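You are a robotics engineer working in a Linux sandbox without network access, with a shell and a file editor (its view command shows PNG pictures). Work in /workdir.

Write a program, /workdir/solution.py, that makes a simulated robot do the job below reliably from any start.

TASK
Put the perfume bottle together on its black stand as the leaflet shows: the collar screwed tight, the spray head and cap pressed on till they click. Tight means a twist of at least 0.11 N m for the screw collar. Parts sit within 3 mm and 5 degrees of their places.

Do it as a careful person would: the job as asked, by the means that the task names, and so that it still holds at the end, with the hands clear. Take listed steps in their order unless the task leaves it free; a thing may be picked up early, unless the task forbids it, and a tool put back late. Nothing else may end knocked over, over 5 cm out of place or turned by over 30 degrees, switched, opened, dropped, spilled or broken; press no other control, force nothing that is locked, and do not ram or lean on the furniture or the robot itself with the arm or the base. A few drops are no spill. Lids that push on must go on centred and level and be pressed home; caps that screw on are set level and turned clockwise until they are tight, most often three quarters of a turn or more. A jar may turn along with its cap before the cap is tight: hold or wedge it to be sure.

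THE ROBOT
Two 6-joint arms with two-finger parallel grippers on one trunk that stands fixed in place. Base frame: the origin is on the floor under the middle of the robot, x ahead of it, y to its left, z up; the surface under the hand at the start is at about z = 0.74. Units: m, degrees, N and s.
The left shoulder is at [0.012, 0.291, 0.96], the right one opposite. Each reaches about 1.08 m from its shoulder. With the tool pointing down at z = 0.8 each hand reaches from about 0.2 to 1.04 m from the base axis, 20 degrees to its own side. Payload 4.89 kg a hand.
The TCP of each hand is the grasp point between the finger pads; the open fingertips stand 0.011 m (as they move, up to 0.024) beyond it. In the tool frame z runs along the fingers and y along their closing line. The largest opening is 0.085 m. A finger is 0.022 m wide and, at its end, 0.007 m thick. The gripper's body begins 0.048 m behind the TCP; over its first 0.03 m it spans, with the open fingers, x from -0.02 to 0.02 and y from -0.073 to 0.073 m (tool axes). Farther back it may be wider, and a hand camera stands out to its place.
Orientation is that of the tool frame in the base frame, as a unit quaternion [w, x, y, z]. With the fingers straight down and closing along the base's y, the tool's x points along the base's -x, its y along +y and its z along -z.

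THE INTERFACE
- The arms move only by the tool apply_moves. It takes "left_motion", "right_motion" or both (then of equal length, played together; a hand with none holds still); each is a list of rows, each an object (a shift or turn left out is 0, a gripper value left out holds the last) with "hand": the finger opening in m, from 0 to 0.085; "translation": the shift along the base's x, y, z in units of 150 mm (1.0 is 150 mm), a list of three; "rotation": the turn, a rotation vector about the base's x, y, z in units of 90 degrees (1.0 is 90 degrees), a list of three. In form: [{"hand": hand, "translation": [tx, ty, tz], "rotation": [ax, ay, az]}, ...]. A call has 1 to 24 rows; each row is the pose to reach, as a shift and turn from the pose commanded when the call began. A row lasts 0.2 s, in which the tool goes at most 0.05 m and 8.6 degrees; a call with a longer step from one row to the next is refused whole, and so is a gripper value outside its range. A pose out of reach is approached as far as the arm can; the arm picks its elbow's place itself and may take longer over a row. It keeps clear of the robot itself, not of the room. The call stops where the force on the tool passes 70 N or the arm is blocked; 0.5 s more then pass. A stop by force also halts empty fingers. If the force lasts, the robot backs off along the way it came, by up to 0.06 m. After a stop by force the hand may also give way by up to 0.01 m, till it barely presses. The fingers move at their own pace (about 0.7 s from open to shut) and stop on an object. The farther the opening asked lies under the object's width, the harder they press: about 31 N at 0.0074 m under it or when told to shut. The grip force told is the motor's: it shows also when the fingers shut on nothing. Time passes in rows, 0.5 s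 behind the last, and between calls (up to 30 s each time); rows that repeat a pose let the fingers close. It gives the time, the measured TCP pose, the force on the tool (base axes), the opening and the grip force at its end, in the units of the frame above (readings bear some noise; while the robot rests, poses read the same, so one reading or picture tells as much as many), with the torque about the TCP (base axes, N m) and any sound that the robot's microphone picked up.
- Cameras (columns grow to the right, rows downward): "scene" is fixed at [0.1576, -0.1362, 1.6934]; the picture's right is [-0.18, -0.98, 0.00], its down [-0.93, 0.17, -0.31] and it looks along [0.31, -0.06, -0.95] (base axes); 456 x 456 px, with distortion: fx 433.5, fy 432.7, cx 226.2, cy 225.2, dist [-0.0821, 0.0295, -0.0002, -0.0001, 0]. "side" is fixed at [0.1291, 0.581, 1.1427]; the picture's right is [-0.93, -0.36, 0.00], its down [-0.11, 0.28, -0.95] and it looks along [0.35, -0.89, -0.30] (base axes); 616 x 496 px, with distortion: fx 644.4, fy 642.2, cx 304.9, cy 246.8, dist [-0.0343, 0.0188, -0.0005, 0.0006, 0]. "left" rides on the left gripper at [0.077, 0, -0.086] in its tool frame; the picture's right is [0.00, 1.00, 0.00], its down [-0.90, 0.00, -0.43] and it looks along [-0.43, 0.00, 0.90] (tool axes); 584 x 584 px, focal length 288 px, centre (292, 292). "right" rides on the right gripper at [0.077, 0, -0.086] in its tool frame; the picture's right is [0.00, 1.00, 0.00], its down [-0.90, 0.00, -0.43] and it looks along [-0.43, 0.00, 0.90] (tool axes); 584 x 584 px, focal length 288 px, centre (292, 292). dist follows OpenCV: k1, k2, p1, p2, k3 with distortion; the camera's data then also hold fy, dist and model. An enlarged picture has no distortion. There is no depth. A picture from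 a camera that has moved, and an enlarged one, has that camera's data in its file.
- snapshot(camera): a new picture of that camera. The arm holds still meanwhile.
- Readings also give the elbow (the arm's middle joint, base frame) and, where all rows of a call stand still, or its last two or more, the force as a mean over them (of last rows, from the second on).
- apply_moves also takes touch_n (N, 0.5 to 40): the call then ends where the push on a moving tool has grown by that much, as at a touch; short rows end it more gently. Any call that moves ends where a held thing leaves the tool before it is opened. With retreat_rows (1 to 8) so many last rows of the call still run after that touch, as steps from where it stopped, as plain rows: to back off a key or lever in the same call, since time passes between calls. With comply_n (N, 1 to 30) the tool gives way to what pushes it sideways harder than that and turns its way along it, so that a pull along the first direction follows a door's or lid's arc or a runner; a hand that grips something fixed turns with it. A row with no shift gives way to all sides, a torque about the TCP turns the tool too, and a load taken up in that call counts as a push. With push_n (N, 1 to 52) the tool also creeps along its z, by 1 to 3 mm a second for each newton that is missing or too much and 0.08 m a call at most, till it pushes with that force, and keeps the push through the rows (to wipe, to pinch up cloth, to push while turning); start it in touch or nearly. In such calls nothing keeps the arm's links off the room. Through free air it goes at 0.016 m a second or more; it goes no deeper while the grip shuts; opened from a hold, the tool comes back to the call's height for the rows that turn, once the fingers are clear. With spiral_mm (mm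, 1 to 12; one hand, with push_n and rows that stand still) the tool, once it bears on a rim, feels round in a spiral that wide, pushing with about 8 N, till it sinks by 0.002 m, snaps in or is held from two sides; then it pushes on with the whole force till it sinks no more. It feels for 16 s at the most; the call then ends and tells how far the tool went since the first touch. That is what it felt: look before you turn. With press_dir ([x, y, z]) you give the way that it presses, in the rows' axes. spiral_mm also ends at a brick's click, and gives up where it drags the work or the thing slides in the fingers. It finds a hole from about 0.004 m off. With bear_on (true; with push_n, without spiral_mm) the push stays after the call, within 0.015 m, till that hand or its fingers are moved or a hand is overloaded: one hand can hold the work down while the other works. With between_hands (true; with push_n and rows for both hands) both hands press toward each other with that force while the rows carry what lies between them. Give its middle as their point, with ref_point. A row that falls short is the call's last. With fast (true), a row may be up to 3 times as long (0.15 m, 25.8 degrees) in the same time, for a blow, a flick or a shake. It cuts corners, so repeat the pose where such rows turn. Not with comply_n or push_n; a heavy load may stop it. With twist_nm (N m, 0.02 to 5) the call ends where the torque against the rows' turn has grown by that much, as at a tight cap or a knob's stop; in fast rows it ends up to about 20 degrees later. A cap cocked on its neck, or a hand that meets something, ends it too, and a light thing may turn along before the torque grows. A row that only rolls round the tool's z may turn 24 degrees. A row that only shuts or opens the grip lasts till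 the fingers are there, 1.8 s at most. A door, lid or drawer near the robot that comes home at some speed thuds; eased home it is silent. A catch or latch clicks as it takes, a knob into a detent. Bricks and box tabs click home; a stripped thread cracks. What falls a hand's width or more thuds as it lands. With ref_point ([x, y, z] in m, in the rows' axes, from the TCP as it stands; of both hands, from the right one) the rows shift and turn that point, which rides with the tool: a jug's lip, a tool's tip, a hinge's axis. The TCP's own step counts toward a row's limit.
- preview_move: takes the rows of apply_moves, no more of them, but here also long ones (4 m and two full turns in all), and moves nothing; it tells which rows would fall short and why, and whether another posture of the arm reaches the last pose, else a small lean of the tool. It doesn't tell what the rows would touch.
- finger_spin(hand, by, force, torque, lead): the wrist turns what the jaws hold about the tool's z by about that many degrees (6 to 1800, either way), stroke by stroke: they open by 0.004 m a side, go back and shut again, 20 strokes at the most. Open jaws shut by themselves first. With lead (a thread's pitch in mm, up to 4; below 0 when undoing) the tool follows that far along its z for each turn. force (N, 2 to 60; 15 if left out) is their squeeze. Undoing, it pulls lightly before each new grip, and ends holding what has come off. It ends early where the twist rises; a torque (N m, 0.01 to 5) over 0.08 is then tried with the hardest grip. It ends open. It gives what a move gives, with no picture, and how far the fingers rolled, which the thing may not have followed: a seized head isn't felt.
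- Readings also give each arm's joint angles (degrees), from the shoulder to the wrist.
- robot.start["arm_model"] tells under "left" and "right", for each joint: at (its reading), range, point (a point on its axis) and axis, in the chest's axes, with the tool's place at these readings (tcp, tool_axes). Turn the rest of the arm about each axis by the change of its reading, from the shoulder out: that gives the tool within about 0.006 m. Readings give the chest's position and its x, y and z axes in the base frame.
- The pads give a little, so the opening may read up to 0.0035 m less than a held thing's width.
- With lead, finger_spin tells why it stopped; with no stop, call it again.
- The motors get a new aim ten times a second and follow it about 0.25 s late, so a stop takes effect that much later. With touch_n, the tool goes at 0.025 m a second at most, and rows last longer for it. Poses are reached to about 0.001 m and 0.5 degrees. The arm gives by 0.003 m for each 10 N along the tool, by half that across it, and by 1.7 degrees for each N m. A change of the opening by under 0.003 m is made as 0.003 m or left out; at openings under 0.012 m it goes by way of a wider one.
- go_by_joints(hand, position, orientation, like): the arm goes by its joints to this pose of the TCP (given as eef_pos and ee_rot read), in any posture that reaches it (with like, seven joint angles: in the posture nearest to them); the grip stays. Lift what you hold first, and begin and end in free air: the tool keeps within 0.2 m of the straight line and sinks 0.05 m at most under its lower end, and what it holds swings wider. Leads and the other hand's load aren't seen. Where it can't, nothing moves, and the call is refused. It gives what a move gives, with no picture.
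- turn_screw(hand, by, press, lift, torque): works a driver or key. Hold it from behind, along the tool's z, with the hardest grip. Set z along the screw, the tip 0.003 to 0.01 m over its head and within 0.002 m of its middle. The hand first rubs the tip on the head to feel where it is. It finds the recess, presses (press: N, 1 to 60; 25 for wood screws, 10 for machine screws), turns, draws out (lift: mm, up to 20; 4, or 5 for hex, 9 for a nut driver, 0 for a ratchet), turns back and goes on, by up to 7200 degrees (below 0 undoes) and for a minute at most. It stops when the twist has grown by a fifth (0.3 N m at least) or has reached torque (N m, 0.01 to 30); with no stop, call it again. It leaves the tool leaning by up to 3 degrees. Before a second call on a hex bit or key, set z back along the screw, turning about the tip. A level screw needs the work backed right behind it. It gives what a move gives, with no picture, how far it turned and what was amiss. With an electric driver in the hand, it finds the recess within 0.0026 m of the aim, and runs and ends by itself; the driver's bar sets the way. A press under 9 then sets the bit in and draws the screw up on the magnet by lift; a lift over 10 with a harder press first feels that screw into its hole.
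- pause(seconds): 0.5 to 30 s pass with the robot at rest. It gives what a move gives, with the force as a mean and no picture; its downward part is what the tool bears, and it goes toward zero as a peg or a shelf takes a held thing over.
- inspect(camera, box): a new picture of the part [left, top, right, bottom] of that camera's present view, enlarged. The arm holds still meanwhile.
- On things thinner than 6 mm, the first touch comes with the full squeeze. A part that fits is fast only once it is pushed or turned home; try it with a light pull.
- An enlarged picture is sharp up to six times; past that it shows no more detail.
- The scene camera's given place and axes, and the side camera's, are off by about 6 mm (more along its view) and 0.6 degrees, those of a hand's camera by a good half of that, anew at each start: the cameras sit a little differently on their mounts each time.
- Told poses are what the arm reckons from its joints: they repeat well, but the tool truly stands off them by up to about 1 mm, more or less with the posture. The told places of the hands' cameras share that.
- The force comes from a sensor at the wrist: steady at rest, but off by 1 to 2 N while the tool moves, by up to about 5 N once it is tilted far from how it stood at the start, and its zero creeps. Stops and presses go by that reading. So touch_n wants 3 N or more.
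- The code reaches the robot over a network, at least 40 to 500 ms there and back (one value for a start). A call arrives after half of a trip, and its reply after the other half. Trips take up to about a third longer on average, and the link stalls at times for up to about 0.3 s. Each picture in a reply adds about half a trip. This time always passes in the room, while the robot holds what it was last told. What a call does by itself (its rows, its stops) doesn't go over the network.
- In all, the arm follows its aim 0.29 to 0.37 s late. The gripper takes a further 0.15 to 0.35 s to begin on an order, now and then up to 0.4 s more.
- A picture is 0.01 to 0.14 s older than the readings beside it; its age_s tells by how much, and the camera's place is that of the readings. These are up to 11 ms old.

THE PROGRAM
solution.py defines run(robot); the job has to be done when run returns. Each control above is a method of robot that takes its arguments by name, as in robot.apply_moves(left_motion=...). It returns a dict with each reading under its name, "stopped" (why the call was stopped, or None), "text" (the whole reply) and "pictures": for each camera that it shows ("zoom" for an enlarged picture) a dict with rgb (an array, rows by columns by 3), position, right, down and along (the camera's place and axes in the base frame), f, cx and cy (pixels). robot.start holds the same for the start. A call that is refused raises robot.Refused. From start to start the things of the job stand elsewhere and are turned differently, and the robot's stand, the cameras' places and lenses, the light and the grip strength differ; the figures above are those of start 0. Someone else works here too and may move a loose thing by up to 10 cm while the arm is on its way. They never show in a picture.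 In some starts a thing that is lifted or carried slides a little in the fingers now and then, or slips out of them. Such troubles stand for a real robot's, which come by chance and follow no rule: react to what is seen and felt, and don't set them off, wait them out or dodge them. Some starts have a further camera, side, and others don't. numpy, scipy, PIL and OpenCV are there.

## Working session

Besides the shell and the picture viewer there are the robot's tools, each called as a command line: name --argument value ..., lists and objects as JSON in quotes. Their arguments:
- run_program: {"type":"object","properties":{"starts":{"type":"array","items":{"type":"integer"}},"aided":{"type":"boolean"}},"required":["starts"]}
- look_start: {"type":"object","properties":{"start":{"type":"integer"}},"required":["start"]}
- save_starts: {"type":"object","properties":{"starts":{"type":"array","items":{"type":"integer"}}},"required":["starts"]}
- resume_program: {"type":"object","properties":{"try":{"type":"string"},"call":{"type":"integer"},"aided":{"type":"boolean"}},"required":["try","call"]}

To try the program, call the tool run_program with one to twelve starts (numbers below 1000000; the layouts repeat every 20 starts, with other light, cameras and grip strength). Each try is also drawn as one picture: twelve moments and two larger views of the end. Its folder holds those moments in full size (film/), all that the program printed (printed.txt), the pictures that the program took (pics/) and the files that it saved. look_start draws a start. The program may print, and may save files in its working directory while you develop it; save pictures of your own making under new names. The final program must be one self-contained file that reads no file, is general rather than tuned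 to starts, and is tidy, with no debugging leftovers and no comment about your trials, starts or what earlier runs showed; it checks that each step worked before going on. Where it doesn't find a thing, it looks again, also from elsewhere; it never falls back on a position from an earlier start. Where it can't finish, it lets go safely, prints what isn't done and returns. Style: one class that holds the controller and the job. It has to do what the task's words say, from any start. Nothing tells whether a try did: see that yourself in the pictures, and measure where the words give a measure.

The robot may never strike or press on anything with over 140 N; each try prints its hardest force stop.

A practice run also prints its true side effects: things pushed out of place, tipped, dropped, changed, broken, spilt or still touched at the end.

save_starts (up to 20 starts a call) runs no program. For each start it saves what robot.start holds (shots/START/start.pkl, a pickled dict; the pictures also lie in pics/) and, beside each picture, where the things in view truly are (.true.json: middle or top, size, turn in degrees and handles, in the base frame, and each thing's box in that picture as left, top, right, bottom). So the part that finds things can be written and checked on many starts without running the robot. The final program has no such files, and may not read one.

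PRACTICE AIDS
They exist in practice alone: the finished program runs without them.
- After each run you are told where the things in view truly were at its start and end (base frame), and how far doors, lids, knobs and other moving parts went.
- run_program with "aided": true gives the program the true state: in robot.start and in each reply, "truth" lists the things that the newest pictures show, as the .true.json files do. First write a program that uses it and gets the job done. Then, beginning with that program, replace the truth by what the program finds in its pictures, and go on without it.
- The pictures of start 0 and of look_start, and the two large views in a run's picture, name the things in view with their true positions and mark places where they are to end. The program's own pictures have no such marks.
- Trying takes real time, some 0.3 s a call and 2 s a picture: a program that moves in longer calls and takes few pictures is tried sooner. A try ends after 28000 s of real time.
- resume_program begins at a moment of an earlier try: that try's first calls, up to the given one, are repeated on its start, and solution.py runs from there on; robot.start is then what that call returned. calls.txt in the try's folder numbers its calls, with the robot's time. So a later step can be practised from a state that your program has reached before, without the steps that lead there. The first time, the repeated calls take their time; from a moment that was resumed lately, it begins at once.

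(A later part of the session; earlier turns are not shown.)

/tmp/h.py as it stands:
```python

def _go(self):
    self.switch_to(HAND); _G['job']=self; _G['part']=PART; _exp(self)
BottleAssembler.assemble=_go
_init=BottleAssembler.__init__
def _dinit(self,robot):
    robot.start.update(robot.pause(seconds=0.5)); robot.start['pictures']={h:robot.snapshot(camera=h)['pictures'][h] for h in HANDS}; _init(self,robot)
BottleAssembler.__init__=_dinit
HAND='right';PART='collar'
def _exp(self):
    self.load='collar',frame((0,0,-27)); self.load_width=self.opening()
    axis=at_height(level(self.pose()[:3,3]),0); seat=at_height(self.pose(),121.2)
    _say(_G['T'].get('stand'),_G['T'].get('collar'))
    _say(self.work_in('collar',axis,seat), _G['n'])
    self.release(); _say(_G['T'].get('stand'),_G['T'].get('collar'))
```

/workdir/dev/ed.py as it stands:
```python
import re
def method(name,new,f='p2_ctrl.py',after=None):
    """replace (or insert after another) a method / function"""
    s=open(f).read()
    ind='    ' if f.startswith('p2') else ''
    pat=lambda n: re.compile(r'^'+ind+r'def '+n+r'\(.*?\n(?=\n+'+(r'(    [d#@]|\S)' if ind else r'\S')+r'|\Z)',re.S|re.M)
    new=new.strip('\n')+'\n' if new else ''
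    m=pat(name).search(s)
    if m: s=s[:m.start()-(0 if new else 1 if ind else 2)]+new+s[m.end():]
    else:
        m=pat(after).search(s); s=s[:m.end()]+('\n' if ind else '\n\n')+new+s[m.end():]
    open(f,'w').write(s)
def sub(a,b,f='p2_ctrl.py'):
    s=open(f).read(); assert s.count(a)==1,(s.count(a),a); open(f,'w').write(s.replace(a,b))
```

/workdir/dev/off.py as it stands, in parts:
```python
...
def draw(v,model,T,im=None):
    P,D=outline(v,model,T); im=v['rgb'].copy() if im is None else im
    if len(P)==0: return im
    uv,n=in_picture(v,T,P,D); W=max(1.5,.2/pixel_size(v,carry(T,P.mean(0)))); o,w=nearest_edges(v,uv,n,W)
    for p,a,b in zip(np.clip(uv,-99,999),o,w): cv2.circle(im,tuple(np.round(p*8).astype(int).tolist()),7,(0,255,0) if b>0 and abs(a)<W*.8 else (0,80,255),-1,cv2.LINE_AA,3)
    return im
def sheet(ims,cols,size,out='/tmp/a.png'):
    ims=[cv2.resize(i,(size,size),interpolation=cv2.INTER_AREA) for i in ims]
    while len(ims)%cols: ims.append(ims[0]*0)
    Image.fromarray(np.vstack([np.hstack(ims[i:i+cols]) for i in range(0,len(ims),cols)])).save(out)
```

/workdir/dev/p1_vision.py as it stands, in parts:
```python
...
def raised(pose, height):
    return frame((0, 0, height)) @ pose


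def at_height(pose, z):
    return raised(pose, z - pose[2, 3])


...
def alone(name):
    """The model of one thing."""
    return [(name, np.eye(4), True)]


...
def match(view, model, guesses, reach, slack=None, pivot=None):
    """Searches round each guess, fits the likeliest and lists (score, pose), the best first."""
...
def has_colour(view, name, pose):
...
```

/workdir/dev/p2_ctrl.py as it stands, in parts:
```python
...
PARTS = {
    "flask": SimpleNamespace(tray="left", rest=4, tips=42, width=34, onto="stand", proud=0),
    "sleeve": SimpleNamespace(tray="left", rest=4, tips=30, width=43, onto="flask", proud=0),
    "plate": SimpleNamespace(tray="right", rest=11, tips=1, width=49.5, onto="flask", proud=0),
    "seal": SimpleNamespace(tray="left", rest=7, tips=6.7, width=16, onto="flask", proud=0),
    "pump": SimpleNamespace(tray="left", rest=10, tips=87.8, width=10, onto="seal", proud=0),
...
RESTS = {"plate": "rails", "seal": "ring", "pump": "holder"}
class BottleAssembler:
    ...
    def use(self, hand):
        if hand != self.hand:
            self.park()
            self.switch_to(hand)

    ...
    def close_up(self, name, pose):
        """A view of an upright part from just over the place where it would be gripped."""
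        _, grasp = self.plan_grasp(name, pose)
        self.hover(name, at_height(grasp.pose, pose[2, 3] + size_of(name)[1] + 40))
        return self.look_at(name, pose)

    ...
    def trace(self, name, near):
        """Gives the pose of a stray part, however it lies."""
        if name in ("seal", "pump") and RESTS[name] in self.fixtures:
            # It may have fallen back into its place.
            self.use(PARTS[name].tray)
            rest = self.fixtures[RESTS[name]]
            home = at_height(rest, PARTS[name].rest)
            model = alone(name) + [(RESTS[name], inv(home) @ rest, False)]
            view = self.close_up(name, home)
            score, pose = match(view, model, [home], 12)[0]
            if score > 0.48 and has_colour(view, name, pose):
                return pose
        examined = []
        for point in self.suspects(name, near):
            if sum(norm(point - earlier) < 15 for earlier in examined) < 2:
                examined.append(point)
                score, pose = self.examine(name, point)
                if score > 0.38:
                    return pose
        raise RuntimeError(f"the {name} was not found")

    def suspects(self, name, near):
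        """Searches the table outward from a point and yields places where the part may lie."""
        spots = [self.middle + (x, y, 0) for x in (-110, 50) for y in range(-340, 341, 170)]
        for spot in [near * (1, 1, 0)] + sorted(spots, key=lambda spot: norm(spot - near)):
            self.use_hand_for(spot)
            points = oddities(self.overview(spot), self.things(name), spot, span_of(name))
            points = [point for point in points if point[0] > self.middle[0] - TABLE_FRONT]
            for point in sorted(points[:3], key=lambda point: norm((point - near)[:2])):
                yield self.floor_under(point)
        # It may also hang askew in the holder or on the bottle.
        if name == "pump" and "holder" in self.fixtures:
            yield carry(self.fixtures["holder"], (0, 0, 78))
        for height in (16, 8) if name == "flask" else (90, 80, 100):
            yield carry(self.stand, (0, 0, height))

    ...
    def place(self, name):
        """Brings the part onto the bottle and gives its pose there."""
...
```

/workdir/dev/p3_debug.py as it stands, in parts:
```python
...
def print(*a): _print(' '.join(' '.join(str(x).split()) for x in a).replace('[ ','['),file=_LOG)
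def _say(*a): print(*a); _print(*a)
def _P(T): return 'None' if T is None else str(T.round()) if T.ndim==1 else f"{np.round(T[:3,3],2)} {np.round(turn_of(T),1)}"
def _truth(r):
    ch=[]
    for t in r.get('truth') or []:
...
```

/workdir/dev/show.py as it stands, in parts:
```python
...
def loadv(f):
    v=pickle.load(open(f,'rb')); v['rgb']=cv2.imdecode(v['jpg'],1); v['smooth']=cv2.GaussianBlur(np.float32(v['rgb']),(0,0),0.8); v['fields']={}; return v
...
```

View /tmp/a.png

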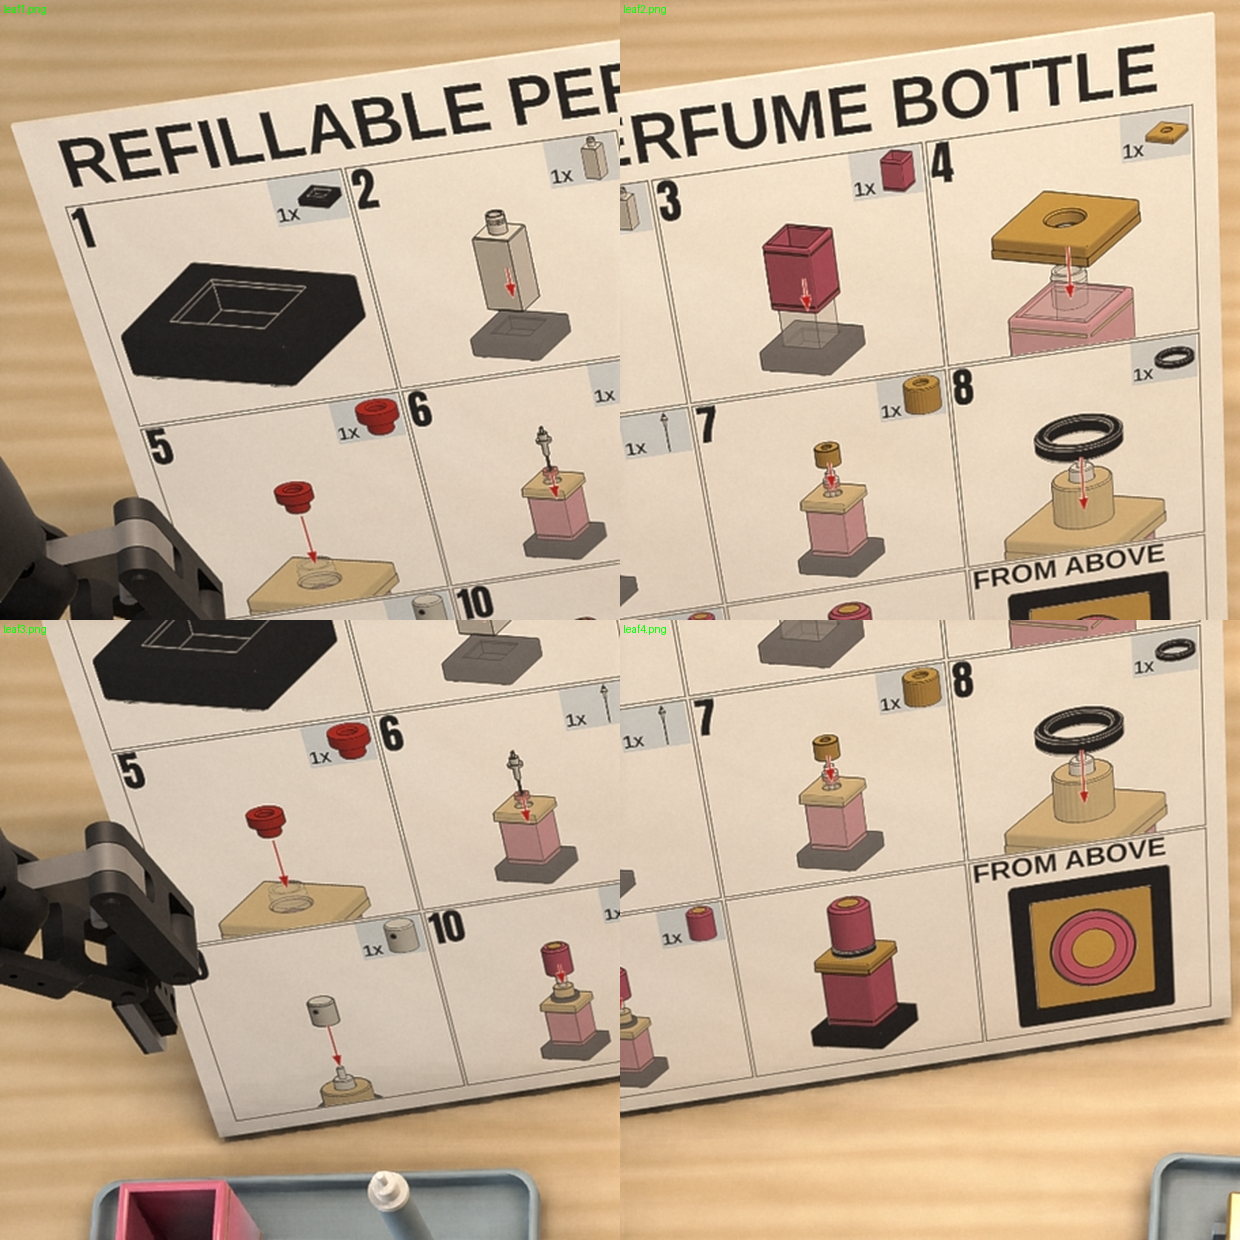

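```bash
cd /workdir/dev; cat h_slip.py; (cat h_slip.py; echo 'SKIP=()') > /tmp/h.py; ./mk dev /tmp/h.py
```

```text
# harness: the whole job, letting go of each part once during its lift
_put=BottleAssembler.put; _done=set()
def _dput(self,name):
    if name in _done or name in SKIP: return _put(self,name)
    _done.add(name)
    rng=np.random.default_rng(int(abs(self.stand[0,3])*1000)+len(_done))
    T=at_height(self.aim,rng.uniform(70,130)+35*(name=='pump')-self.load[1][2,3])@frame(turn=(rng.uniform(-3,3),rng.uniform(-6,6),0))
    self.move(at_height(self.aim,T[2,3]),T); print('DROP',name); self.release()
BottleAssembler.put=_dput
1401 ../solution.py
```

run_program --starts '[200,201,202,203,204,205]' --aided true

```text
start 200: the program ran to its end; ended at 1522 s after 502 calls; force stops 0; side effects: none; picture: runs/047_start200/film.png
truly, at the start (base frame, m): perfume stand middle [0.501, -0.118, 0.75], turned -111.0 degrees; glass flask middle [0.484, 0.107, 0.788], turned -98.0 degrees; lacquer sleeve middle [0.561, 0.096, 0.774], turned -98.0 degrees; square shoulder plate middle [0.509, -0.331, 0.756], turned -104.0 degrees; neck seal middle [0.471, 0.013, 0.752], turned -98.0 degrees; pump with its dip tube middle [0.548, 0.002, 0.801], turned -98.0 degrees; neck band middle [0.408, -0.401, 0.747], turned -104.0 degrees; screw collar middle [0.432, -0.299, 0.754], turned -104.0 degrees; spray head middle [0.419, -0.352, 0.75], turned -104.0 degrees; round perfume cap middle [0.488, -0.414, 0.764], turned -104.0 degrees; trim tray middle [0.461, -0.358, 0.747], turned -104.0 degrees; perfume leaflet middle [0.723, -0.124, 0.873], turned -90.0 degrees; bottle tray middle [0.516, 0.057, 0.787], turned -98.0 degrees; blue lead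 middle [0.535, -0.776, 0.742]; blue plug middle [0.643, -0.752, 0.745], turned -96.0 degrees
truly, at the end (base frame, m): perfume stand middle [0.501, -0.118, 0.75], turned -111.0 degrees; glass flask middle [0.501, -0.118, 0.792], turned -22.0 degrees; lacquer sleeve middle [0.501, -0.118, 0.79], turned -21.0 degrees; square shoulder plate middle [0.501, -0.118, 0.822], turned -112.0 degrees; neck seal middle [0.501, -0.118, 0.836], turned -104.0 degrees; pump with its dip tube middle [0.548, -0.001, 0.818], turned 91.0 degrees; neck band middle [0.408, -0.401, 0.747], turned -104.0 degrees; screw collar middle [0.432, -0.299, 0.754], turned -104.0 degrees; spray head middle [0.419, -0.352, 0.75], turned -104.0 degrees; round perfume cap middle [0.488, -0.414, 0.764], turned -104.0 degrees; blue lead middle [0.535, -0.776, 0.742]; trim tray middle [0.461, -0.358, 0.747], turned -104.0 degrees; bottle tray middle [0.516, 0.057, 0.787], turned -98.0 degrees; blue plug middle [0.643, -0.752, 0.745], turned -96.0 degrees; blue plug middle [0.635, -0.82, 0.744], turned -96.0 degrees; lit mirror middle [0.766, -0.77, 0.845], turned -96.0 degrees
calls 496 built 4

start 201: the program ran to its end; ended at 833 s after 228 calls; force stops 0; side effects: scent sleeve on the floor; picture: runs/047_start201/film.png
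truly, at the start (base frame, m): perfume stand middle [0.528, -0.147, 0.75], turned -102.0 degrees; glass flask middle [0.522, 0.105, 0.788], turned -82.0 degrees; lacquer sleeve middle [0.599, 0.117, 0.774], turned -82.0 degrees; square shoulder plate middle [0.562, -0.285, 0.756], turned -87.0 degrees; neck seal middle [0.536, 0.011, 0.752], turned -82.0 degrees; pump with its dip tube middle [0.613, 0.023, 0.801], turned -82.0 degrees; neck band middle [0.453, -0.497, 0.743], turned -150.0 degrees; screw collar middle [0.479, -0.278, 0.754], turned -87.0 degrees; spray head middle [0.482, -0.332, 0.75], turned -87.0 degrees; round perfume cap middle [0.566, -0.371, 0.764], turned -87.0 degrees; trim tray middle [0.524, -0.325, 0.747], turned -87.0 degrees; bottle tray middle [0.566, 0.066, 0.787], turned -82.0 degrees; perfume leaflet middle [0.775, -0.156, 0.873], turned -96.0 degrees
truly, at the end (base frame, m): perfume stand middle [0.528, -0.147, 0.75], turned -102.0 degrees; glass flask middle [0.528, -0.147, 0.792], turned -102.0 degrees; lacquer sleeve middle [0.937, 0.475, 0.021], turned -64.0 degrees; square shoulder plate middle [0.562, -0.285, 0.756], turned -87.0 degrees; neck seal middle [0.536, 0.011, 0.752], turned -82.0 degrees; pump with its dip tube middle [0.613, 0.023, 0.801], turned -82.0 degrees; neck band middle [0.453, -0.497, 0.743], turned -150.0 degrees; screw collar middle [0.479, -0.278, 0.754], turned -87.0 degrees; spray head middle [0.482, -0.332, 0.75], turned -87.0 degrees; round perfume cap middle [0.566, -0.371, 0.764], turned -87.0 degrees; blue lead middle [0.605, -0.752, 0.742]; trim tray middle [0.524, -0.325, 0.747], turned -87.0 degrees; bottle tray middle [0.566, 0.066, 0.787], turned -82.0 degrees; blue plug middle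 [0.712, -0.724, 0.745], turned -94.0 degrees; blue plug middle [0.706, -0.792, 0.744], turned -94.0 degrees; lit mirror middle [0.836, -0.738, 0.845], turned -94.0 degrees
calls 228 built 1

start 202: the program ran to its end; ended at 1642 s after 740 calls; force stops 0; side effects: none; picture: runs/047_start202/film.png
truly, at the start (base frame, m): perfume stand middle [0.579, -0.009, 0.75], turned -94.0 degrees; glass flask middle [0.563, 0.274, 0.788], turned -100.0 degrees; lacquer sleeve middle [0.64, 0.26, 0.774], turned -100.0 degrees; square shoulder plate middle [0.642, -0.129, 0.756], turned -88.0 degrees; neck seal middle [0.546, 0.18, 0.752], turned -100.0 degrees; pump with its dip tube middle [0.623, 0.166, 0.801], turned -100.0 degrees; neck band middle [0.545, -0.326, 0.743], turned -171.0 degrees; screw collar middle [0.56, -0.12, 0.754], turned -88.0 degrees; spray head middle [0.562, -0.175, 0.75], turned -88.0 degrees; round perfume cap middle [0.645, -0.215, 0.764], turned -88.0 degrees; bottle tray middle [0.593, 0.223, 0.787], turned -100.0 degrees; trim tray middle [0.604, -0.169, 0.747], turned -88.0 degrees; perfume leaflet middle [0.815, 0.079, 0.873], turned -87.0 degrees
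truly, at the end (base frame, m): perfume stand middle [0.579, -0.009, 0.75], turned -95.0 degrees; glass flask middle [0.579, -0.009, 0.792], turned -95.0 degrees; lacquer sleeve middle [0.579, -0.009, 0.79], turned -95.0 degrees; square shoulder plate middle [0.579, -0.009, 0.822], turned -5.0 degrees; neck seal middle [0.579, -0.009, 0.836], turned -117.0 degrees; pump with its dip tube middle [0.58, -0.009, 0.809], turned 67.0 degrees; neck band middle [0.58, -0.009, 0.831], turned -78.0 degrees; screw collar middle [0.579, -0.009, 0.837], turned 114.0 degrees; spray head middle [0.58, -0.009, 0.86], turned -69.0 degrees; round perfume cap middle [0.579, -0.009, 0.855], turned -95.0 degrees; blue lead middle [0.715, -0.573, 0.742]; bottle tray middle [0.593, 0.223, 0.787], turned -100.0 degrees; trim tray middle [0.604, -0.169, 0.747], turned -88.0 degrees; blue plug middle [0.818, -0.536, 0.745], turned -88.0 degrees
calls 722 built 9

start 203: the program ran to its end; ended at 1278 s after 347 calls; force stops 0; side effects: scent sleeve on the floor; picture: runs/047_start203/film.png
truly, at the start (base frame, m): perfume stand middle [0.501, -0.077, 0.75], turned -96.0 degrees; glass flask middle [0.421, 0.177, 0.788], turned -88.0 degrees; lacquer sleeve middle [0.499, 0.179, 0.774], turned -88.0 degrees; square shoulder plate middle [0.526, -0.238, 0.756], turned -83.0 degrees; neck seal middle [0.423, 0.082, 0.752], turned -88.0 degrees; pump with its dip tube middle [0.501, 0.084, 0.801], turned -88.0 degrees; neck band middle [0.439, -0.351, 0.747], turned 2.0 degrees; screw collar middle [0.443, -0.237, 0.754], turned -83.0 degrees; spray head middle [0.45, -0.291, 0.75], turned -83.0 degrees; round perfume cap middle [0.537, -0.323, 0.764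], turned -83.0 degrees; perfume leaflet middle [0.695, -0.004, 0.873], turned -90.0 degrees; bottle tray middle [0.46, 0.133, 0.787], turned -88.0 degrees; blue plug middle [0.713, -0.637, 0.745], turned -86.0 degrees; blue lead middle [0.61, -0.678, 0.742]; purple pyjama top middle [0.878, -0.442, 0.784], its own corners (two of the hem, then the upper outer ends) [[0.971, -0.428, 0.743], [0.869, -0.462, 0.742], [0.95, -0.308, 0.752], [0.95, -0.497, 0.741]], the middle of its top edge [0.766, -0.418, 0.744], 12% lying open; lit mirror middle [0.837, -0.635, 0.845], turned -86.0 degrees
truly, at the end (base frame, m): perfume stand middle [0.501, -0.077, 0.75], turned -96.0 degrees; glass flask middle [0.502, -0.077, 0.792], turned -7.0 degrees; lacquer sleeve middle [-0.031, -0.547, 0.021], turned -176.0 degrees; square shoulder plate middle [0.526, -0.238, 0.756], turned -83.0 degrees; neck seal middle [0.423, 0.082, 0.752], turned -88.0 degrees; pump with its dip tube middle [0.501, 0.084, 0.801], turned -88.0 degrees; neck band middle [0.439, -0.351, 0.747], turned 2.0 degrees; screw collar middle [0.443, -0.237, 0.754], turned -83.0 degrees; spray head middle [0.45, -0.291, 0.75], turned -83.0 degrees; round perfume cap middle [0.537, -0.323, 0.764], turned -83.0 degrees; bottle tray middle [0.46, 0.133, 0.787], turned -88.0 degrees; trim tray middle [0.491, -0.281, 0.747], turned -83.0 degrees; blue lead middle [0.61, -0.678, 0.742]; blue plug middle [0.713, -0.637, 0.745], turned -86.0 degrees; blue plug middle [0.716, -0.705, 0.744], turned -86.0 degrees
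calls 339 built 1

start 204: the program ran to its end; ended at 2008 s after 856 calls; force stops 0; side effects: none; picture: runs/047_start204/film.png
truly, at the start (base frame, m): perfume stand middle [0.585, -0.082, 0.75], turned -62.0 degrees; glass flask middle [0.53, 0.226, 0.788], turned -82.0 degrees; lacquer sleeve middle [0.607, 0.237, 0.774], turned -82.0 degrees; square shoulder plate middle [0.595, -0.212, 0.756], turned -94.0 degrees; neck seal middle [0.543, 0.132, 0.752], turned -82.0 degrees; pump with its dip tube middle [0.621, 0.143, 0.801], turned -82.0 degrees; neck band middle [0.508, -0.299, 0.747], turned -94.0 degrees; screw collar middle [0.514, -0.194, 0.754], turned -94.0 degrees; spray head middle [0.509, -0.249, 0.75], turned -94.0 degrees; round perfume cap middle [0.588, -0.298, 0.764], turned -94.0 degrees; bottle tray middle [0.574, 0.187, 0.787], turned -82.0 degrees; trim tray middle [0.552, -0.247, 0.747], turned -94.0 degrees; perfume leaflet middle [0.783, -0.057, 0.873], turned -91.0 degrees
truly, at the end (base frame, m): perfume stand middle [0.61, -0.024, 0.75], turned -71.0 degrees; glass flask middle [0.61, -0.024, 0.792], turned -72.0 degrees; lacquer sleeve middle [0.61, -0.024, 0.79], turned -72.0 degrees; square shoulder plate middle [0.61, -0.024, 0.822], turned -161.0 degrees; neck seal middle [0.61, -0.024, 0.836], turned -99.0 degrees; pump with its dip tube middle [0.611, -0.023, 0.809], turned -92.0 degrees; neck band middle [0.61, -0.024, 0.831], turned 19.0 degrees; screw collar middle [0.61, -0.024, 0.837], turned -32.0 degrees; spray head middle [0.611, -0.023, 0.86], turned 132.0 degrees; round perfume cap middle [0.61, -0.024, 0.855], turned -46.0 degrees; trim tray middle [0.552, -0.247, 0.747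], turned -94.0 degrees; bottle tray middle [0.574, 0.187, 0.787], turned -82.0 degrees; blue lead middle [0.651, -0.661, 0.742]; blue plug middle [0.756, -0.627, 0.745], turned -90.0 degrees; blue plug middle [0.754, -0.695, 0.744], turned -90.0 degrees
calls 829 built 9

start 205: the program ran to its end; ended at 973 s after 264 calls; force stops 0; side effects: none; picture: runs/047_start205/film.png
truly, at the start (base frame, m): perfume stand middle [0.611, 0.069, 0.75], turned -97.0 degrees; glass flask middle [0.541, 0.295, 0.788], turned -76.0 degrees; lacquer sleeve middle [0.616, 0.314, 0.774], turned -76.0 degrees; square shoulder plate middle [0.659, -0.107, 0.756], turned -84.0 degrees; neck seal middle [0.564, 0.203, 0.752], turned -76.0 degrees; pump with its dip tube middle [0.64, 0.222, 0.801], turned -76.0 degrees; neck band middle [0.608, -0.312, 0.743], turned -37.0 degrees; screw collar middle [0.576, -0.104, 0.754], turned -84.0 degrees; spray head middle [0.582, -0.158, 0.75], turned -84.0 degrees; round perfume cap middle [0.669, -0.192, 0.764], turned -84.0 degrees; bottle tray middle [0.589, 0.261, 0.787], turned -76.0 degrees; trim tray middle [0.624, -0.149, 0.747], turned -84.0 degrees; perfume leaflet middle [0.836, 0.09, 0.873], turned -86.0 degrees
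truly, at the end (base frame, m): perfume stand middle [0.611, 0.069, 0.75], turned -97.0 degrees; glass flask middle [0.611, 0.069, 0.792], turned -98.0 degrees; lacquer sleeve middle [0.825, 0.368, 0.761], turned -77.0 degrees; square shoulder plate middle [0.659, -0.107, 0.756], turned -84.0 degrees; neck seal middle [0.564, 0.203, 0.752], turned -76.0 degrees; pump with its dip tube middle [0.64, 0.222, 0.801], turned -76.0 degrees; neck band middle [0.608, -0.312, 0.743], turned -37.0 degrees; screw collar middle [0.576, -0.104, 0.754], turned -84.0 degrees; spray head middle [0.582, -0.158, 0.75], turned -84.0 degrees; round perfume cap middle [0.669, -0.192, 0.764], turned -84.0 degrees; bottle tray middle [0.589, 0.261, 0.787], turned -76.0 degrees; trim tray middle [0.624, -0.149, 0.747], turned -84.0 degrees; blue lead middle [0.766, -0.55, 0.742]; blue plug middle [0.867, -0.506, 0.745], turned -84.0 degrees; blue plug middle [0.873, -0.573, 0.744], turned -84.0 degrees
calls 259 built 1
```

```bash
cd /workdir/dev; ./sm 047 | cut -c1-330; for s in 201 203 205; do grep -B3 -A8 "DROP sleeve" ../runs/047_start$s/log.txt | grep -v match | cut -c1-210; echo; done
```

```text
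047_start200 496 cal0.72 cal0.71 
   DROP:flask#40 NOCHECK:flask#51 ex0.00/172 ex0.63/108 (true 108) rearr:flask#80 ex0.55/90 (true 90) rearr:flask#100 ex0.58/0 (true 0) 
   DROP:sleeve#139 NOCHECK:sleeve#150 ex0.39/59 (true 119) rearr:sleeve#170 ex0.71/0 (true 179) 
   DROP:plate#211 NOCHECK:plate#222 ex0.62/2 (true 0) 
   DROP:seal#262 NOCHECK:seal#273 (true 0) gap:seal2.4#288 
   DROP:pump#305 NOCHECK:pump#313 ex0.00/100 ex0.21/114 ex0.22/85 ex0.00/109 ex0.23/90 ex0.22/85 ex0.22/52 ex0.00/97 ex0.23/33 ex0.22/105 ex0.00/78 ex0.22/69 ex0.28/106 ex0.23/31 ex0.23/111 ex0.29/25 ex0.28/23 ex0.28/25 trace raise RuntimeError(f"the {name} was not found") RuntimeError: the pump was not found Not done: pump, col
047_start201 228 cal0.69 cal0.67 
   DROP:flask#40 NOCHECK:flask#51 ex0.65/0 (true 0) slid:flask(x-0.1 z-3.6 r0.1)#72 
   DROP:sleeve#90 NOCHECK:sleeve#100 ex0.00/80 ex0.00/51 ex0.00/66 ex0.00/90 ex0.00/89 ex0.00/89 ex0.00/50 ex0.00/90 ex0.00/89 ex0.00/89 ex0.00/81 ex0.00/90 ace raise RuntimeError(f"the {name} was not found") RuntimeError: the sleeve was not found Not done: sleeve, plate, seal, pump, collar, band, head, cap.
047_start202 722 cal0.7 cal0.69 
   DROP:flask#40 NOCHECK:flask#50 ex0.67/104 (true 103) rearr:flask#70 ex0.61/90 (true 90) rearr:flask#90 ex0.63/0 (true 0) 
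   DROP:sleeve#129 NOCHECK:sleeve#139 ex0.54/89 (true 90) rearr:sleeve#160 ex0.62/90 (true 90) rearr:sleeve#181 ex0.65/0 (true 179) 
   DROP:plate#222 NOCHECK:plate#233 ex0.65/0 (true 0) 
   DROP:seal#273 NOCHECK:seal#283 (true 0) gap:seal4.3#298 gap:seal2.4#299 
   DROP:pump#316 NOCHECK:pump#324 ex0.28/76 ex0.69/97 (true 97) slid:pump(x67.8 z48.4 r-59.5)#355 rearr:pump#360 (true 0) slid:pump(x-67.8 z-48.2 r59.4)#368 
   DROP:collar#393 NOCHECK:collar#404 ex0.63/180 (true 180) rearr:collar#424 ex0.51/90 (true 90) rearr:collar#444 ex0.59/1 (true 0) gap:collar8.3#467 gap:collar2.6#468 gap:collar1.6#469 gap:collar1.4#470 gap:collar1.1#471 tq[0.14, 0.18, 0.21] 
   DROP:band#529 NOCHECK:band#540 ex0.58/1 (true 180) 
   DROP:head#579 NOCHECK:head#588 ex0.13/55 ex0.23/90 ex0.58/180 (true 180) rearr:head#626 ex0.66/0 (true 0) headH12 
   DROP:cap#669 NOCHECK:cap#678 ex0.73/0 (true 0) slid:cap(x0.4 z-1.7 r-0.1)#695 cap32
047_start203 339 cal0.71 cal0.64 
   DROP:flask#40 NOCHECK:flask#50 ex0.59/90 (true 90) rearr:flask#70 ex0.59/180 (true 180) rearr:flask#90 ex0.55/90 (true 90) rearr:flask#110 ex0.51/0 (true 0) ex0.50/77 (true 104) rearr:sleeve#163 ex0.69/0 (true 180) 
   DROP:sleeve#181 NOCHECK:sleeve#191 ex0.00/87 ex0.00/88 ex0.00/86 ex0.00/88 ex0.00/63 ex0.00/71 ex0.00/69 ex0.00/87 ex0.00/78 ex0.00/61 ex0.00/79 ex0.00/88 ex0.00/88 ace raise RuntimeError(f"the {name} was not found") RuntimeError: the sleeve was not found Not done: sleeve, plate, seal, pump, collar, band, head, cap.
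047_start204 829 cal0.65 cal0.69 
   DROP:flask#48 NOCHECK:flask#58 ex0.62/107 (true 107) rearr:flask#78 ex0.68/90 (true 90) rearr:flask#98 ex0.62/0 (true 0) slid:flask(x0.2 z-5.5 r-0.1)#119 
   DROP:sleeve#137 NOCHECK:sleeve#147 ex0.45/89 (true 90) rearr:sleeve#167 ex0.64/90 (true 90) THUD#184 [#184 stopped in row 5 (left hand): the held thing left the tool; the commanded pose is now the ] rearr:sleeve#185 ex0.58/90 (true 90) rearr:sleeve#205 ex0.66/90 (true 90) rearr:sleeve#226 ex0.65/0 (true 180) 
   DROP:plate#267 NOCHECK:plate#278 ex0.52/7 (true 7) rearr:plate#298 ex0.61/0 (true 0) slid:plate(x-0.1 z-1.9 r3.7)#319 
   DROP:seal#338 NOCHECK:seal#349 (true 0) gap:seal3.3#364 
   DROP:pump#381 NOCHECK:pump#389 (true 0) 
   DROP:collar#421 NOCHECK:collar#432 ex0.45/179 (true 180) rearr:collar#452 ex0.38/90 ex0.21/65 ex0.49/90 (true 90) THUD#491 [#491 stopped in row 10 (left hand): the held thing left the tool; the commanded pose is now the] rearr:collar#492 ex0.64/180 (true 180) rearr:collar#513 ex0.54/90 (true 90) rearr:collar#533 ex0.58/1 (tru
   DROP:band#617 NOCHECK:band#628 ex0.44/0 (true 0) 
   DROP:head#666 NOCHECK:head#675 ex0.26/84 ex0.25/83 ex0.62/90 (true 90) rearr:head#713 ex0.49/1 (true 0) slid:head(x0.2 z2.4 r0.3)#734 headH14 
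   DROP:cap#757 NOCHECK:cap#766 ex0.44/91 (true 90) rearr:cap#787 ex0.57/0 (true 0) slid:cap(x0.8 z-1.7 r-0.2)#804 cap22
047_start205 259 cal0.65 cal0.71 
   DROP:flask#40 NOCHECK:flask#50 ex0.69/90 (true 90) rearr:flask#70 ex0.59/90 (true 90) rearr:flask#91 ex0.61/0 (true 0) 
   DROP:sleeve#130 NOCHECK:sleeve#140 ex0.00/75 ex0.00/90 ex0.00/84 ex0.00/90 ex0.00/77 ex0.00/89 ex0.00/71 ex0.00/71 ex0.00/70 ex0.00/89 ex0.00/88 ace raise RuntimeError(f"the {name} was not found") RuntimeError: the sleeve was not found Not done: sleeve, plate, seal, pump, collar, band, head, cap.
>> pick sleeve True 
#90 ap l n5 t202.1 [598.3 117.5 174.9] [-0.6 -0.4 5.8] F [-0.3, 0.2, 0.2] Mz -0.01 o 43.2 38  
TRUE sleeve(599,118,122,183,-84,1)
DROP sleeve
#91 ap l n1 t203.6 [598.3 117.5 174.9] [-0.6 -0.4 5.8] F [-0.2, 0.3, 0.6] Mz -0.02 o 52.9 0  heard: thud
TRUE sleeve(607,422,-39,44,-114,35)
#92 ap l n1 t205.0 [598.3 117.5 174.8] [-0.6 -0.4 5.8] F [-0.5, 0.4, 0.5] Mz -0.01 o 61.6 0  heard: thud, thud
TRUE sleeve(937,475,-740,-697,-64,90)
#93 ap l n10 t207.9 [498. -141.5 127.6] [0.2 0. -12.1] F [-0.3, 0.3, 0.4] Mz 0.01 o 85.3 0  
#94 inspect left 

>> pick sleeve True 
#181 ap l n5 t566.0 [329.9 -73.8 155.6] [1.4 2.7 0.1] F [0.5, -0.1, 0.2] Mz 0.02 o 42.8 38  
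TRUE sleeve(329,-74,102,165,0,177)
DROP sleeve
#182 ap l n1 t567.5 [330. -73.8 155.7] [1.4 2.7 0.1] F [0.1, 0.3, 0.7] Mz 0.02 o 51.7 0  heard: thud
TRUE sleeve(193,-93,-204,-131,-173,50)
#183 ap l n1 t569.0 [330. -73.8 155.7] [1.4 2.7 0.1] F [0.4, -0.5, 0.7] Mz 0.01 o 60.8 0  heard: thud, thud
TRUE sleeve(-31,-546,-739,-690,-54,86)
#184 ap l n6 t571.1 [471.1 -73.5 127.1] [0.1 -0.1 -6.8] F [0.3, -0.2, 0.9] Mz 0.04 o 85.1 0  
TRUE sleeve(-31,-547,-740,-697,-176,90)
#185 inspect left 

>> pick sleeve True 
#130 ap l n5 t372.2 [617.4 313.5 179.8] [1.4 -2.9 16. ] F [-0.2, 0.8, -1.0] Mz -0.01 o 42.9 42  
TRUE sleeve(618,314,126,189,-74,3)
DROP sleeve
#131 ap l n1 t373.8 [617.5 313.5 179.7] [1.4 -2.9 16. ] F [0.5, 0.9, -0.4] Mz -0.02 o 51.5 0  heard: thud
TRUE sleeve(825,368,0,44,-76,90)
#132 ap l n1 t375.4 [617.5 313.5 179.7] [1.4 -2.9 16.5] F [0.3, 1.0, -0.3] Mz -0.01 o 60.8 0  
TRUE sleeve(825,368,0,43,-77,90)
#133 ap l n9 t378.3 [580.6 72.8 126.5] [-0.2 -0. -7.3] F [-1.0, 0.4, 0.8] Mz 0.02 o 85.1 0  
#134 inspect left 
```

```bash
cd /workdir/dev; grep -A32 "DROP pump" ../runs/047_start200/log.txt | grep -v "^#... ap" | cut -c1-150; cat show.py | head -30
```

```text
DROP pump
TRUE pump(548,-1,27,129,91,1)
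#309 inspect left 
 match stand 5 0.59 [502.15 -117.52 -0. ] [0. 0. -22.3]
 match stand 6 0.59 [501.84 -117.38 -0. ] [0. 0. -21.9]
 match pump 6 0.24 [501.47 -117.04 17.58] [-0. -0.8 -21.9]
#311 inspect left 
 match stand 5 0.6 [502.09 -117.65 -0. ] [0. 0. -22.5]
 match stand 6 0.6 [501.83 -117.51 -0. ] [0. 0. -21.9]
 match pump 6 0.23 [501.5 -117.46 17.7 ] [-0.2 -0.7 -21.9]
#313 inspect left 
 match stand 5 0.63 [501.88 -117.43 -0. ] [0. 0. -21.8]
 match stand 6 0.63 [501.75 -117.35 -0. ] [0. 0. -21.8]
 match pump 6 0.22 [502.03 -117.37 36.58] [0.2 0. -21.8]
>> check pump None true (548, -1, 27, 129, 91, 1)
#315 inspect left 
 match pump 2 0.29 [560.5 -0.93 10. ] [0. -0. 0.]
#318 inspect left 
#320 inspect left 
#323 inspect left 
"""show.py RUNDIR cols size [ids...]: overlays of the last fit of each saved view"""
from off import *
def loadv(f):
    v=pickle.load(open(f,'rb')); v['rgb']=cv2.imdecode(v['jpg'],1); v['smooth']=cv2.GaussianBlur(np.float32(v['rgb']),(0,0),0.8); v['fields']={}; return v
if __name__=='__main__':
    d='/workdir/runs/'+sys.argv[1].replace('_','_start'); ids=sys.argv[4:]
    fs=sorted(glob.glob(d+'/v*.pkl'))
    if len(ids)==1 and '-' in ids[0]:
        a,b=map(int,ids[0].split('-')); fs=[f for f in fs if a<=int(os.path.basename(f)[1:-4])<=b]
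    elif ids: fs=[f'{d}/v{int(i):03d}.pkl' for i in ids]
    ims=[]
    for f in fs:
        v=loadv(f); m,_,T,s,*_=(v['fits'] or [([['-']],0,0,0)])[-1]; im=draw(v,m,T) if v['fits'] and not os.environ.get('RAW') else v['rgb']
        cv2.putText(im,f"{v['id']} {m[0][0]} {s:.2f}",(5,30),0,1,(0,255,255),2); ims.append(im)
    sheet(ims,int(sys.argv[2]),int(sys.argv[3]))
```

```bash
cd /workdir/dev; cat > /tmp/t.py <<'EOF'
from show import *
import glob
for f,xy in (('047_start200/v315',None),):
    v=loadv(f'/workdir/runs/{f}.pkl')
    rest=[p for n,p in v['things'] if n=='holder'][0]
    ims=[]
    for z in (10,27):
        home=at_height(rest,z); model=alone('pump')+[('holder',inv(home)@rest,False)]
        for reach in (12,4):
            s,p=match(v,model,[home],reach)[0]; print(z,reach,s,p[:3,3],has_colour(v,'pump',p),v['truth']['pump'],rest[:3,3])
        ims.append(draw(v,model,p))
    sheet([v['rgb']]+ims,3,400)
EOF
PYTHONPATH=. python /tmp/t.py
```

```text
Traceback (most recent call last):
  File "/tmp/t.py", line 1, in <module>
    from show import *
  File "/workdir/dev/show.py", line 2, in <module>
    from off import *
  File "/workdir/dev/off.py", line 3, in <module>
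    from p1_vision import *
  File "/workdir/dev/p1_vision.py", line 13, in <module>
    import cv2
ModuleNotFoundError: No module named 'cv2'
```

View /tmp/a.png

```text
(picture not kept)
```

```bash
cd /workdir/dev; cp /tmp/t.py t21.py; python t21.py
```

```text
10 12 0.29789632173753633 [560.52447143  -0.9441463   10.00002414] True (548, -1, 27, 129, 91, 1) [548.63335693   2.45680089   4.        ]
10 4 0.24309516221300892 [552.86569629   3.0020314   10.00001378] True (548, -1, 27, 129, 91, 1) [548.63335693   2.45680089   4.        ]
27 12 0.6636971426926949 [5.48613568e+02 2.62950452e-01 2.70001381e+01] True (548, -1, 27, 129, 91, 1) [548.63335693   2.45680089   4.        ]
27 4 0.6633010544296951 [5.48613671e+02 2.63414826e-01 2.70001342e+01] True (548, -1, 27, 129, 91, 1) [548.63335693   2.45680089   4.        ]
```

View /tmp/a.png

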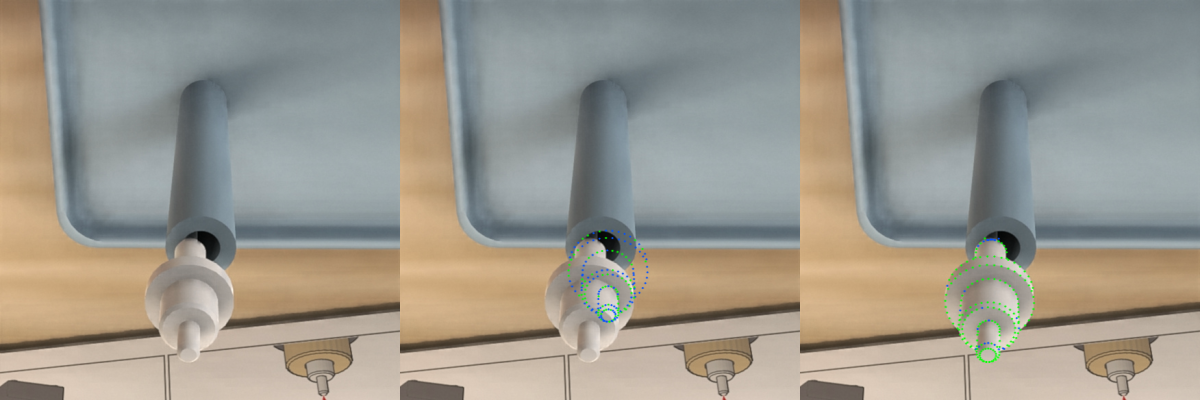

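```bash
cd /workdir/dev; cat > /tmp/e.py <<'EOF'
from ed import *
C='p2_ctrl.py'
sub('''            # It may have fallen back into its place.
            self.use(PARTS[name].tray)
            rest = self.fixtures[RESTS[name]]
            home = at_height(rest, PARTS[name].rest)
            model = alone(name) + [(RESTS[name], inv(home) @ rest, False)]
            view = self.close_up(name, home)
            score, pose = match(view, model, [home], 12)[0]
            if score > 0.48 and has_colour(view, name, pose):
                return pose
''','''            # It may have fallen back into its place, the pump perhaps only as far as its shoulder.
            self.use(PARTS[name].tray)
            rest = self.fixtures[RESTS[name]]
            home = at_height(rest, PARTS[name].rest)
            view = self.close_up(name, home)
            for guess in [home] + [raised(home, 17)] * (name == "pump"):
                model = alone(name) + [(RESTS[name], inv(guess) @ rest, False)]
                score, pose = match(view, model, [guess], 12)[0]
                if score > 0.48 and has_colour(view, name, pose):
                    return pose
''',C)
sub('''        spots = [self.middle + (x, y, 0) for x in (-110, 50) for y in range(-340, 341, 170)]
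''','''        spots = [self.middle + (x, y, 0) for x in (-110, 50) for y in range(-340, 341, 170)]
        spots += [self.middle + (170, y, 0) for y in (-340, 340)]
''',C)
EOF
PYTHONPATH=. python /tmp/e.py; cat mkres.py
```

```text
"""mkres.py RUN CALL [extra]: harness that restores the program's state from the views saved up to that call"""
from show import *
import base64
d='/workdir/runs/'+sys.argv[1].replace('_','_start'); n=int(sys.argv[2]); S={'mount':{}}
for l in open(d+'/log.txt'):
    w=l.split()
    if len(w)>2 and w[1]=='inspect' and int(w[0][1:])<=n:
        v=pickle.load(open(f'{d}/v{int(w[0][1:]):03d}.pkl','rb')); S['mount'][w[2]]=inv(v['hand'])@v['camera']; S['hand']=w[2]
th=v['things']; part=v['part']; order=list(SEAT); built=order[:order.index(part)]
S.update(middle=v['middle'],built=built,stand=dict(th)['stand'],trays=dict(zip(('left','right'),[p for m,p in th if m=='tray'])),
  fixtures={m:p for m,p in th if m in('leaflet','holder','ring','rails')},waiting={m:p for m,p in th if m in SEAT and m not in built})
S['middle']=sum(t[:3,3] for t in S['trays'].values())/2
open('/tmp/h.py','w').write(f'''
import base64 as _b
def _dassemble(self):
    self.__dict__.update(_pk.loads(_b.b64decode({base64.b64encode(pickle.dumps(S))!r}))); self.switch_to(self.hand); _G['job']=self; _G['part']={part!r}
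    _f=self.fetch; first=[1]
    def fetch(name,near):
        if first: first.pop(); near=self.pose()[:3,3]
        return _f(name,near)
    self.fetch=fetch
    {sys.argv[3] if len(sys.argv)>3 else ''}
    self.place({part!r}); self.built.append({part!r})
BottleAssembler.assemble=_dassemble
_init=BottleAssembler.__init__
def _dinit(self,robot):
    robot.start.update(robot.pause(seconds=0.5)); robot.start['pictures']={{h:robot.snapshot(camera=h)['pictures'][h] for h in HANDS}}; _init(self,robot)
BottleAssembler.__init__=_dinit
''')
os.system('./mk dev /tmp/h.py')
t=[l for l in open(d+'/log.txt') if l.startswith(f'#{n} ')]; print(t[0][:80])
C=[l.strip() for l in open(d+'/calls.txt')]; k=0
for c in C:
    if c[0].isdigit() and 'preview' not in c:
        k+=1
        if k==n: print('resume at',c[:80])
```

```bash
cd /workdir/dev; python mkres.py 047_200 313
```

```text
1408 ../solution.py
#313 inspect left 

resume at 319 745.4 s inspect
```

resume_program --try "047_start200" --call 319 --aided true

```text
start 200: the program ran to its end; ended at 788 s after 25 calls; force stops 0; side effects: none; picture: runs/048_start200/film.png
truly, at the start (base frame, m): perfume stand middle [0.501, -0.118, 0.75], turned -111.0 degrees; glass flask middle [0.484, 0.107, 0.788], turned -98.0 degrees; lacquer sleeve middle [0.561, 0.096, 0.774], turned -98.0 degrees; square shoulder plate middle [0.509, -0.331, 0.756], turned -104.0 degrees; neck seal middle [0.471, 0.013, 0.752], turned -98.0 degrees; pump with its dip tube middle [0.548, 0.002, 0.801], turned -98.0 degrees; neck band middle [0.408, -0.401, 0.747], turned -104.0 degrees; screw collar middle [0.432, -0.299, 0.754], turned -104.0 degrees; spray head middle [0.419, -0.352, 0.75], turned -104.0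 degrees; round perfume cap middle [0.488, -0.414, 0.764], turned -104.0 degrees; trim tray middle [0.461, -0.358, 0.747], turned -104.0 degrees; perfume leaflet middle [0.723, -0.124, 0.873], turned -90.0 degrees; bottle tray middle [0.516, 0.057, 0.787], turned -98.0 degrees; blue lead middle [0.535, -0.776, 0.742]; blue plug middle [0.643, -0.752, 0.745], turned -96.0 degrees
truly, at the end (base frame, m): perfume stand middle [0.501, -0.118, 0.75], turned -111.0 degrees; glass flask middle [0.501, -0.118, 0.792], turned -22.0 degrees; lacquer sleeve middle [0.501, -0.118, 0.79], turned -21.0 degrees; square shoulder plate middle [0.501, -0.118, 0.822], turned -112.0 degrees; neck seal middle [0.501, -0.118, 0.836], turned -104.0 degrees; pump with its dip tube middle [0.501, -0.118, 0.809], turned 81.0 degrees; neck band middle [0.408, -0.401, 0.747], turned -104.0 degrees; screw collar middle [0.432, -0.299, 0.754], turned -104.0 degrees; spray head middle [0.419, -0.352, 0.75], turned -104.0 degrees; round perfume cap middle [0.488, -0.414, 0.764], turned -104.0 degrees; blue lead middle [0.535, -0.776, 0.742]; trim tray middle [0.461, -0.358, 0.747], turned -104.0 degrees; bottle tray middle [0.516, 0.057, 0.787], turned -98.0 degrees; blue plug middle [0.643, -0.752, 0.745], turned -96.0 degrees; blue plug middle [0.635, -0.82, 0.744], turned -96.0 degrees; lit mirror middle [0.766, -0.77, 0.845], turned -96.0 degrees
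calls 22 built 5
```

```bash
cd /workdir/dev; python mkres.py 047_205 140
```

```text
1408 ../solution.py
#140 inspect left 

resume at 145 388.0 s inspect
```

resume_program --try "047_start205" --call 145 --aided true

```text
start 205: the program ran to its end; ended at 1755 s after 298 calls; force stops 0; side effects: none; picture: runs/049_start205/film.png
truly, at the start (base frame, m): perfume stand middle [0.611, 0.069, 0.75], turned -97.0 degrees; glass flask middle [0.541, 0.295, 0.788], turned -76.0 degrees; lacquer sleeve middle [0.616, 0.314, 0.774], turned -76.0 degrees; square shoulder plate middle [0.659, -0.107, 0.756], turned -84.0 degrees; neck seal middle [0.564, 0.203, 0.752], turned -76.0 degrees; pump with its dip tube middle [0.64, 0.222, 0.801], turned -76.0 degrees; neck band middle [0.608, -0.312, 0.743], turned -37.0 degrees; screw collar middle [0.576, -0.104, 0.754], turned -84.0 degrees; spray head middle [0.582, -0.158, 0.75], turned -84.0 degrees; round perfume cap middle [0.669, -0.192, 0.764], turned -84.0 degrees; bottle tray middle [0.589, 0.261, 0.787], turned -76.0 degrees; trim tray middle [0.624, -0.149, 0.747], turned -84.0 degrees; perfume leaflet middle [0.836, 0.09, 0.873], turned -86.0 degrees
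truly, at the end (base frame, m): perfume stand middle [0.611, 0.069, 0.75], turned -97.0 degrees; glass flask middle [0.611, 0.069, 0.792], turned -98.0 degrees; lacquer sleeve middle [0.825, 0.368, 0.761], turned -77.0 degrees; square shoulder plate middle [0.659, -0.107, 0.756], turned -84.0 degrees; neck seal middle [0.564, 0.203, 0.752], turned -76.0 degrees; pump with its dip tube middle [0.64, 0.222, 0.801], turned -76.0 degrees; neck band middle [0.608, -0.312, 0.743], turned -37.0 degrees; screw collar middle [0.576, -0.104, 0.754], turned -84.0 degrees; spray head middle [0.582, -0.158, 0.75], turned -84.0 degrees; round perfume cap middle [0.669, -0.192, 0.764], turned -84.0 degrees; bottle tray middle [0.589, 0.261, 0.787], turned -76.0 degrees; trim tray middle [0.624, -0.149, 0.747], turned -84.0 degrees; blue lead middle [0.766, -0.55, 0.742]; blue plug middle [0.867, -0.506, 0.745], turned -84.0 degrees; blue plug middle [0.873, -0.573, 0.744], turned -84.0 degrees
calls 295 built 1
```

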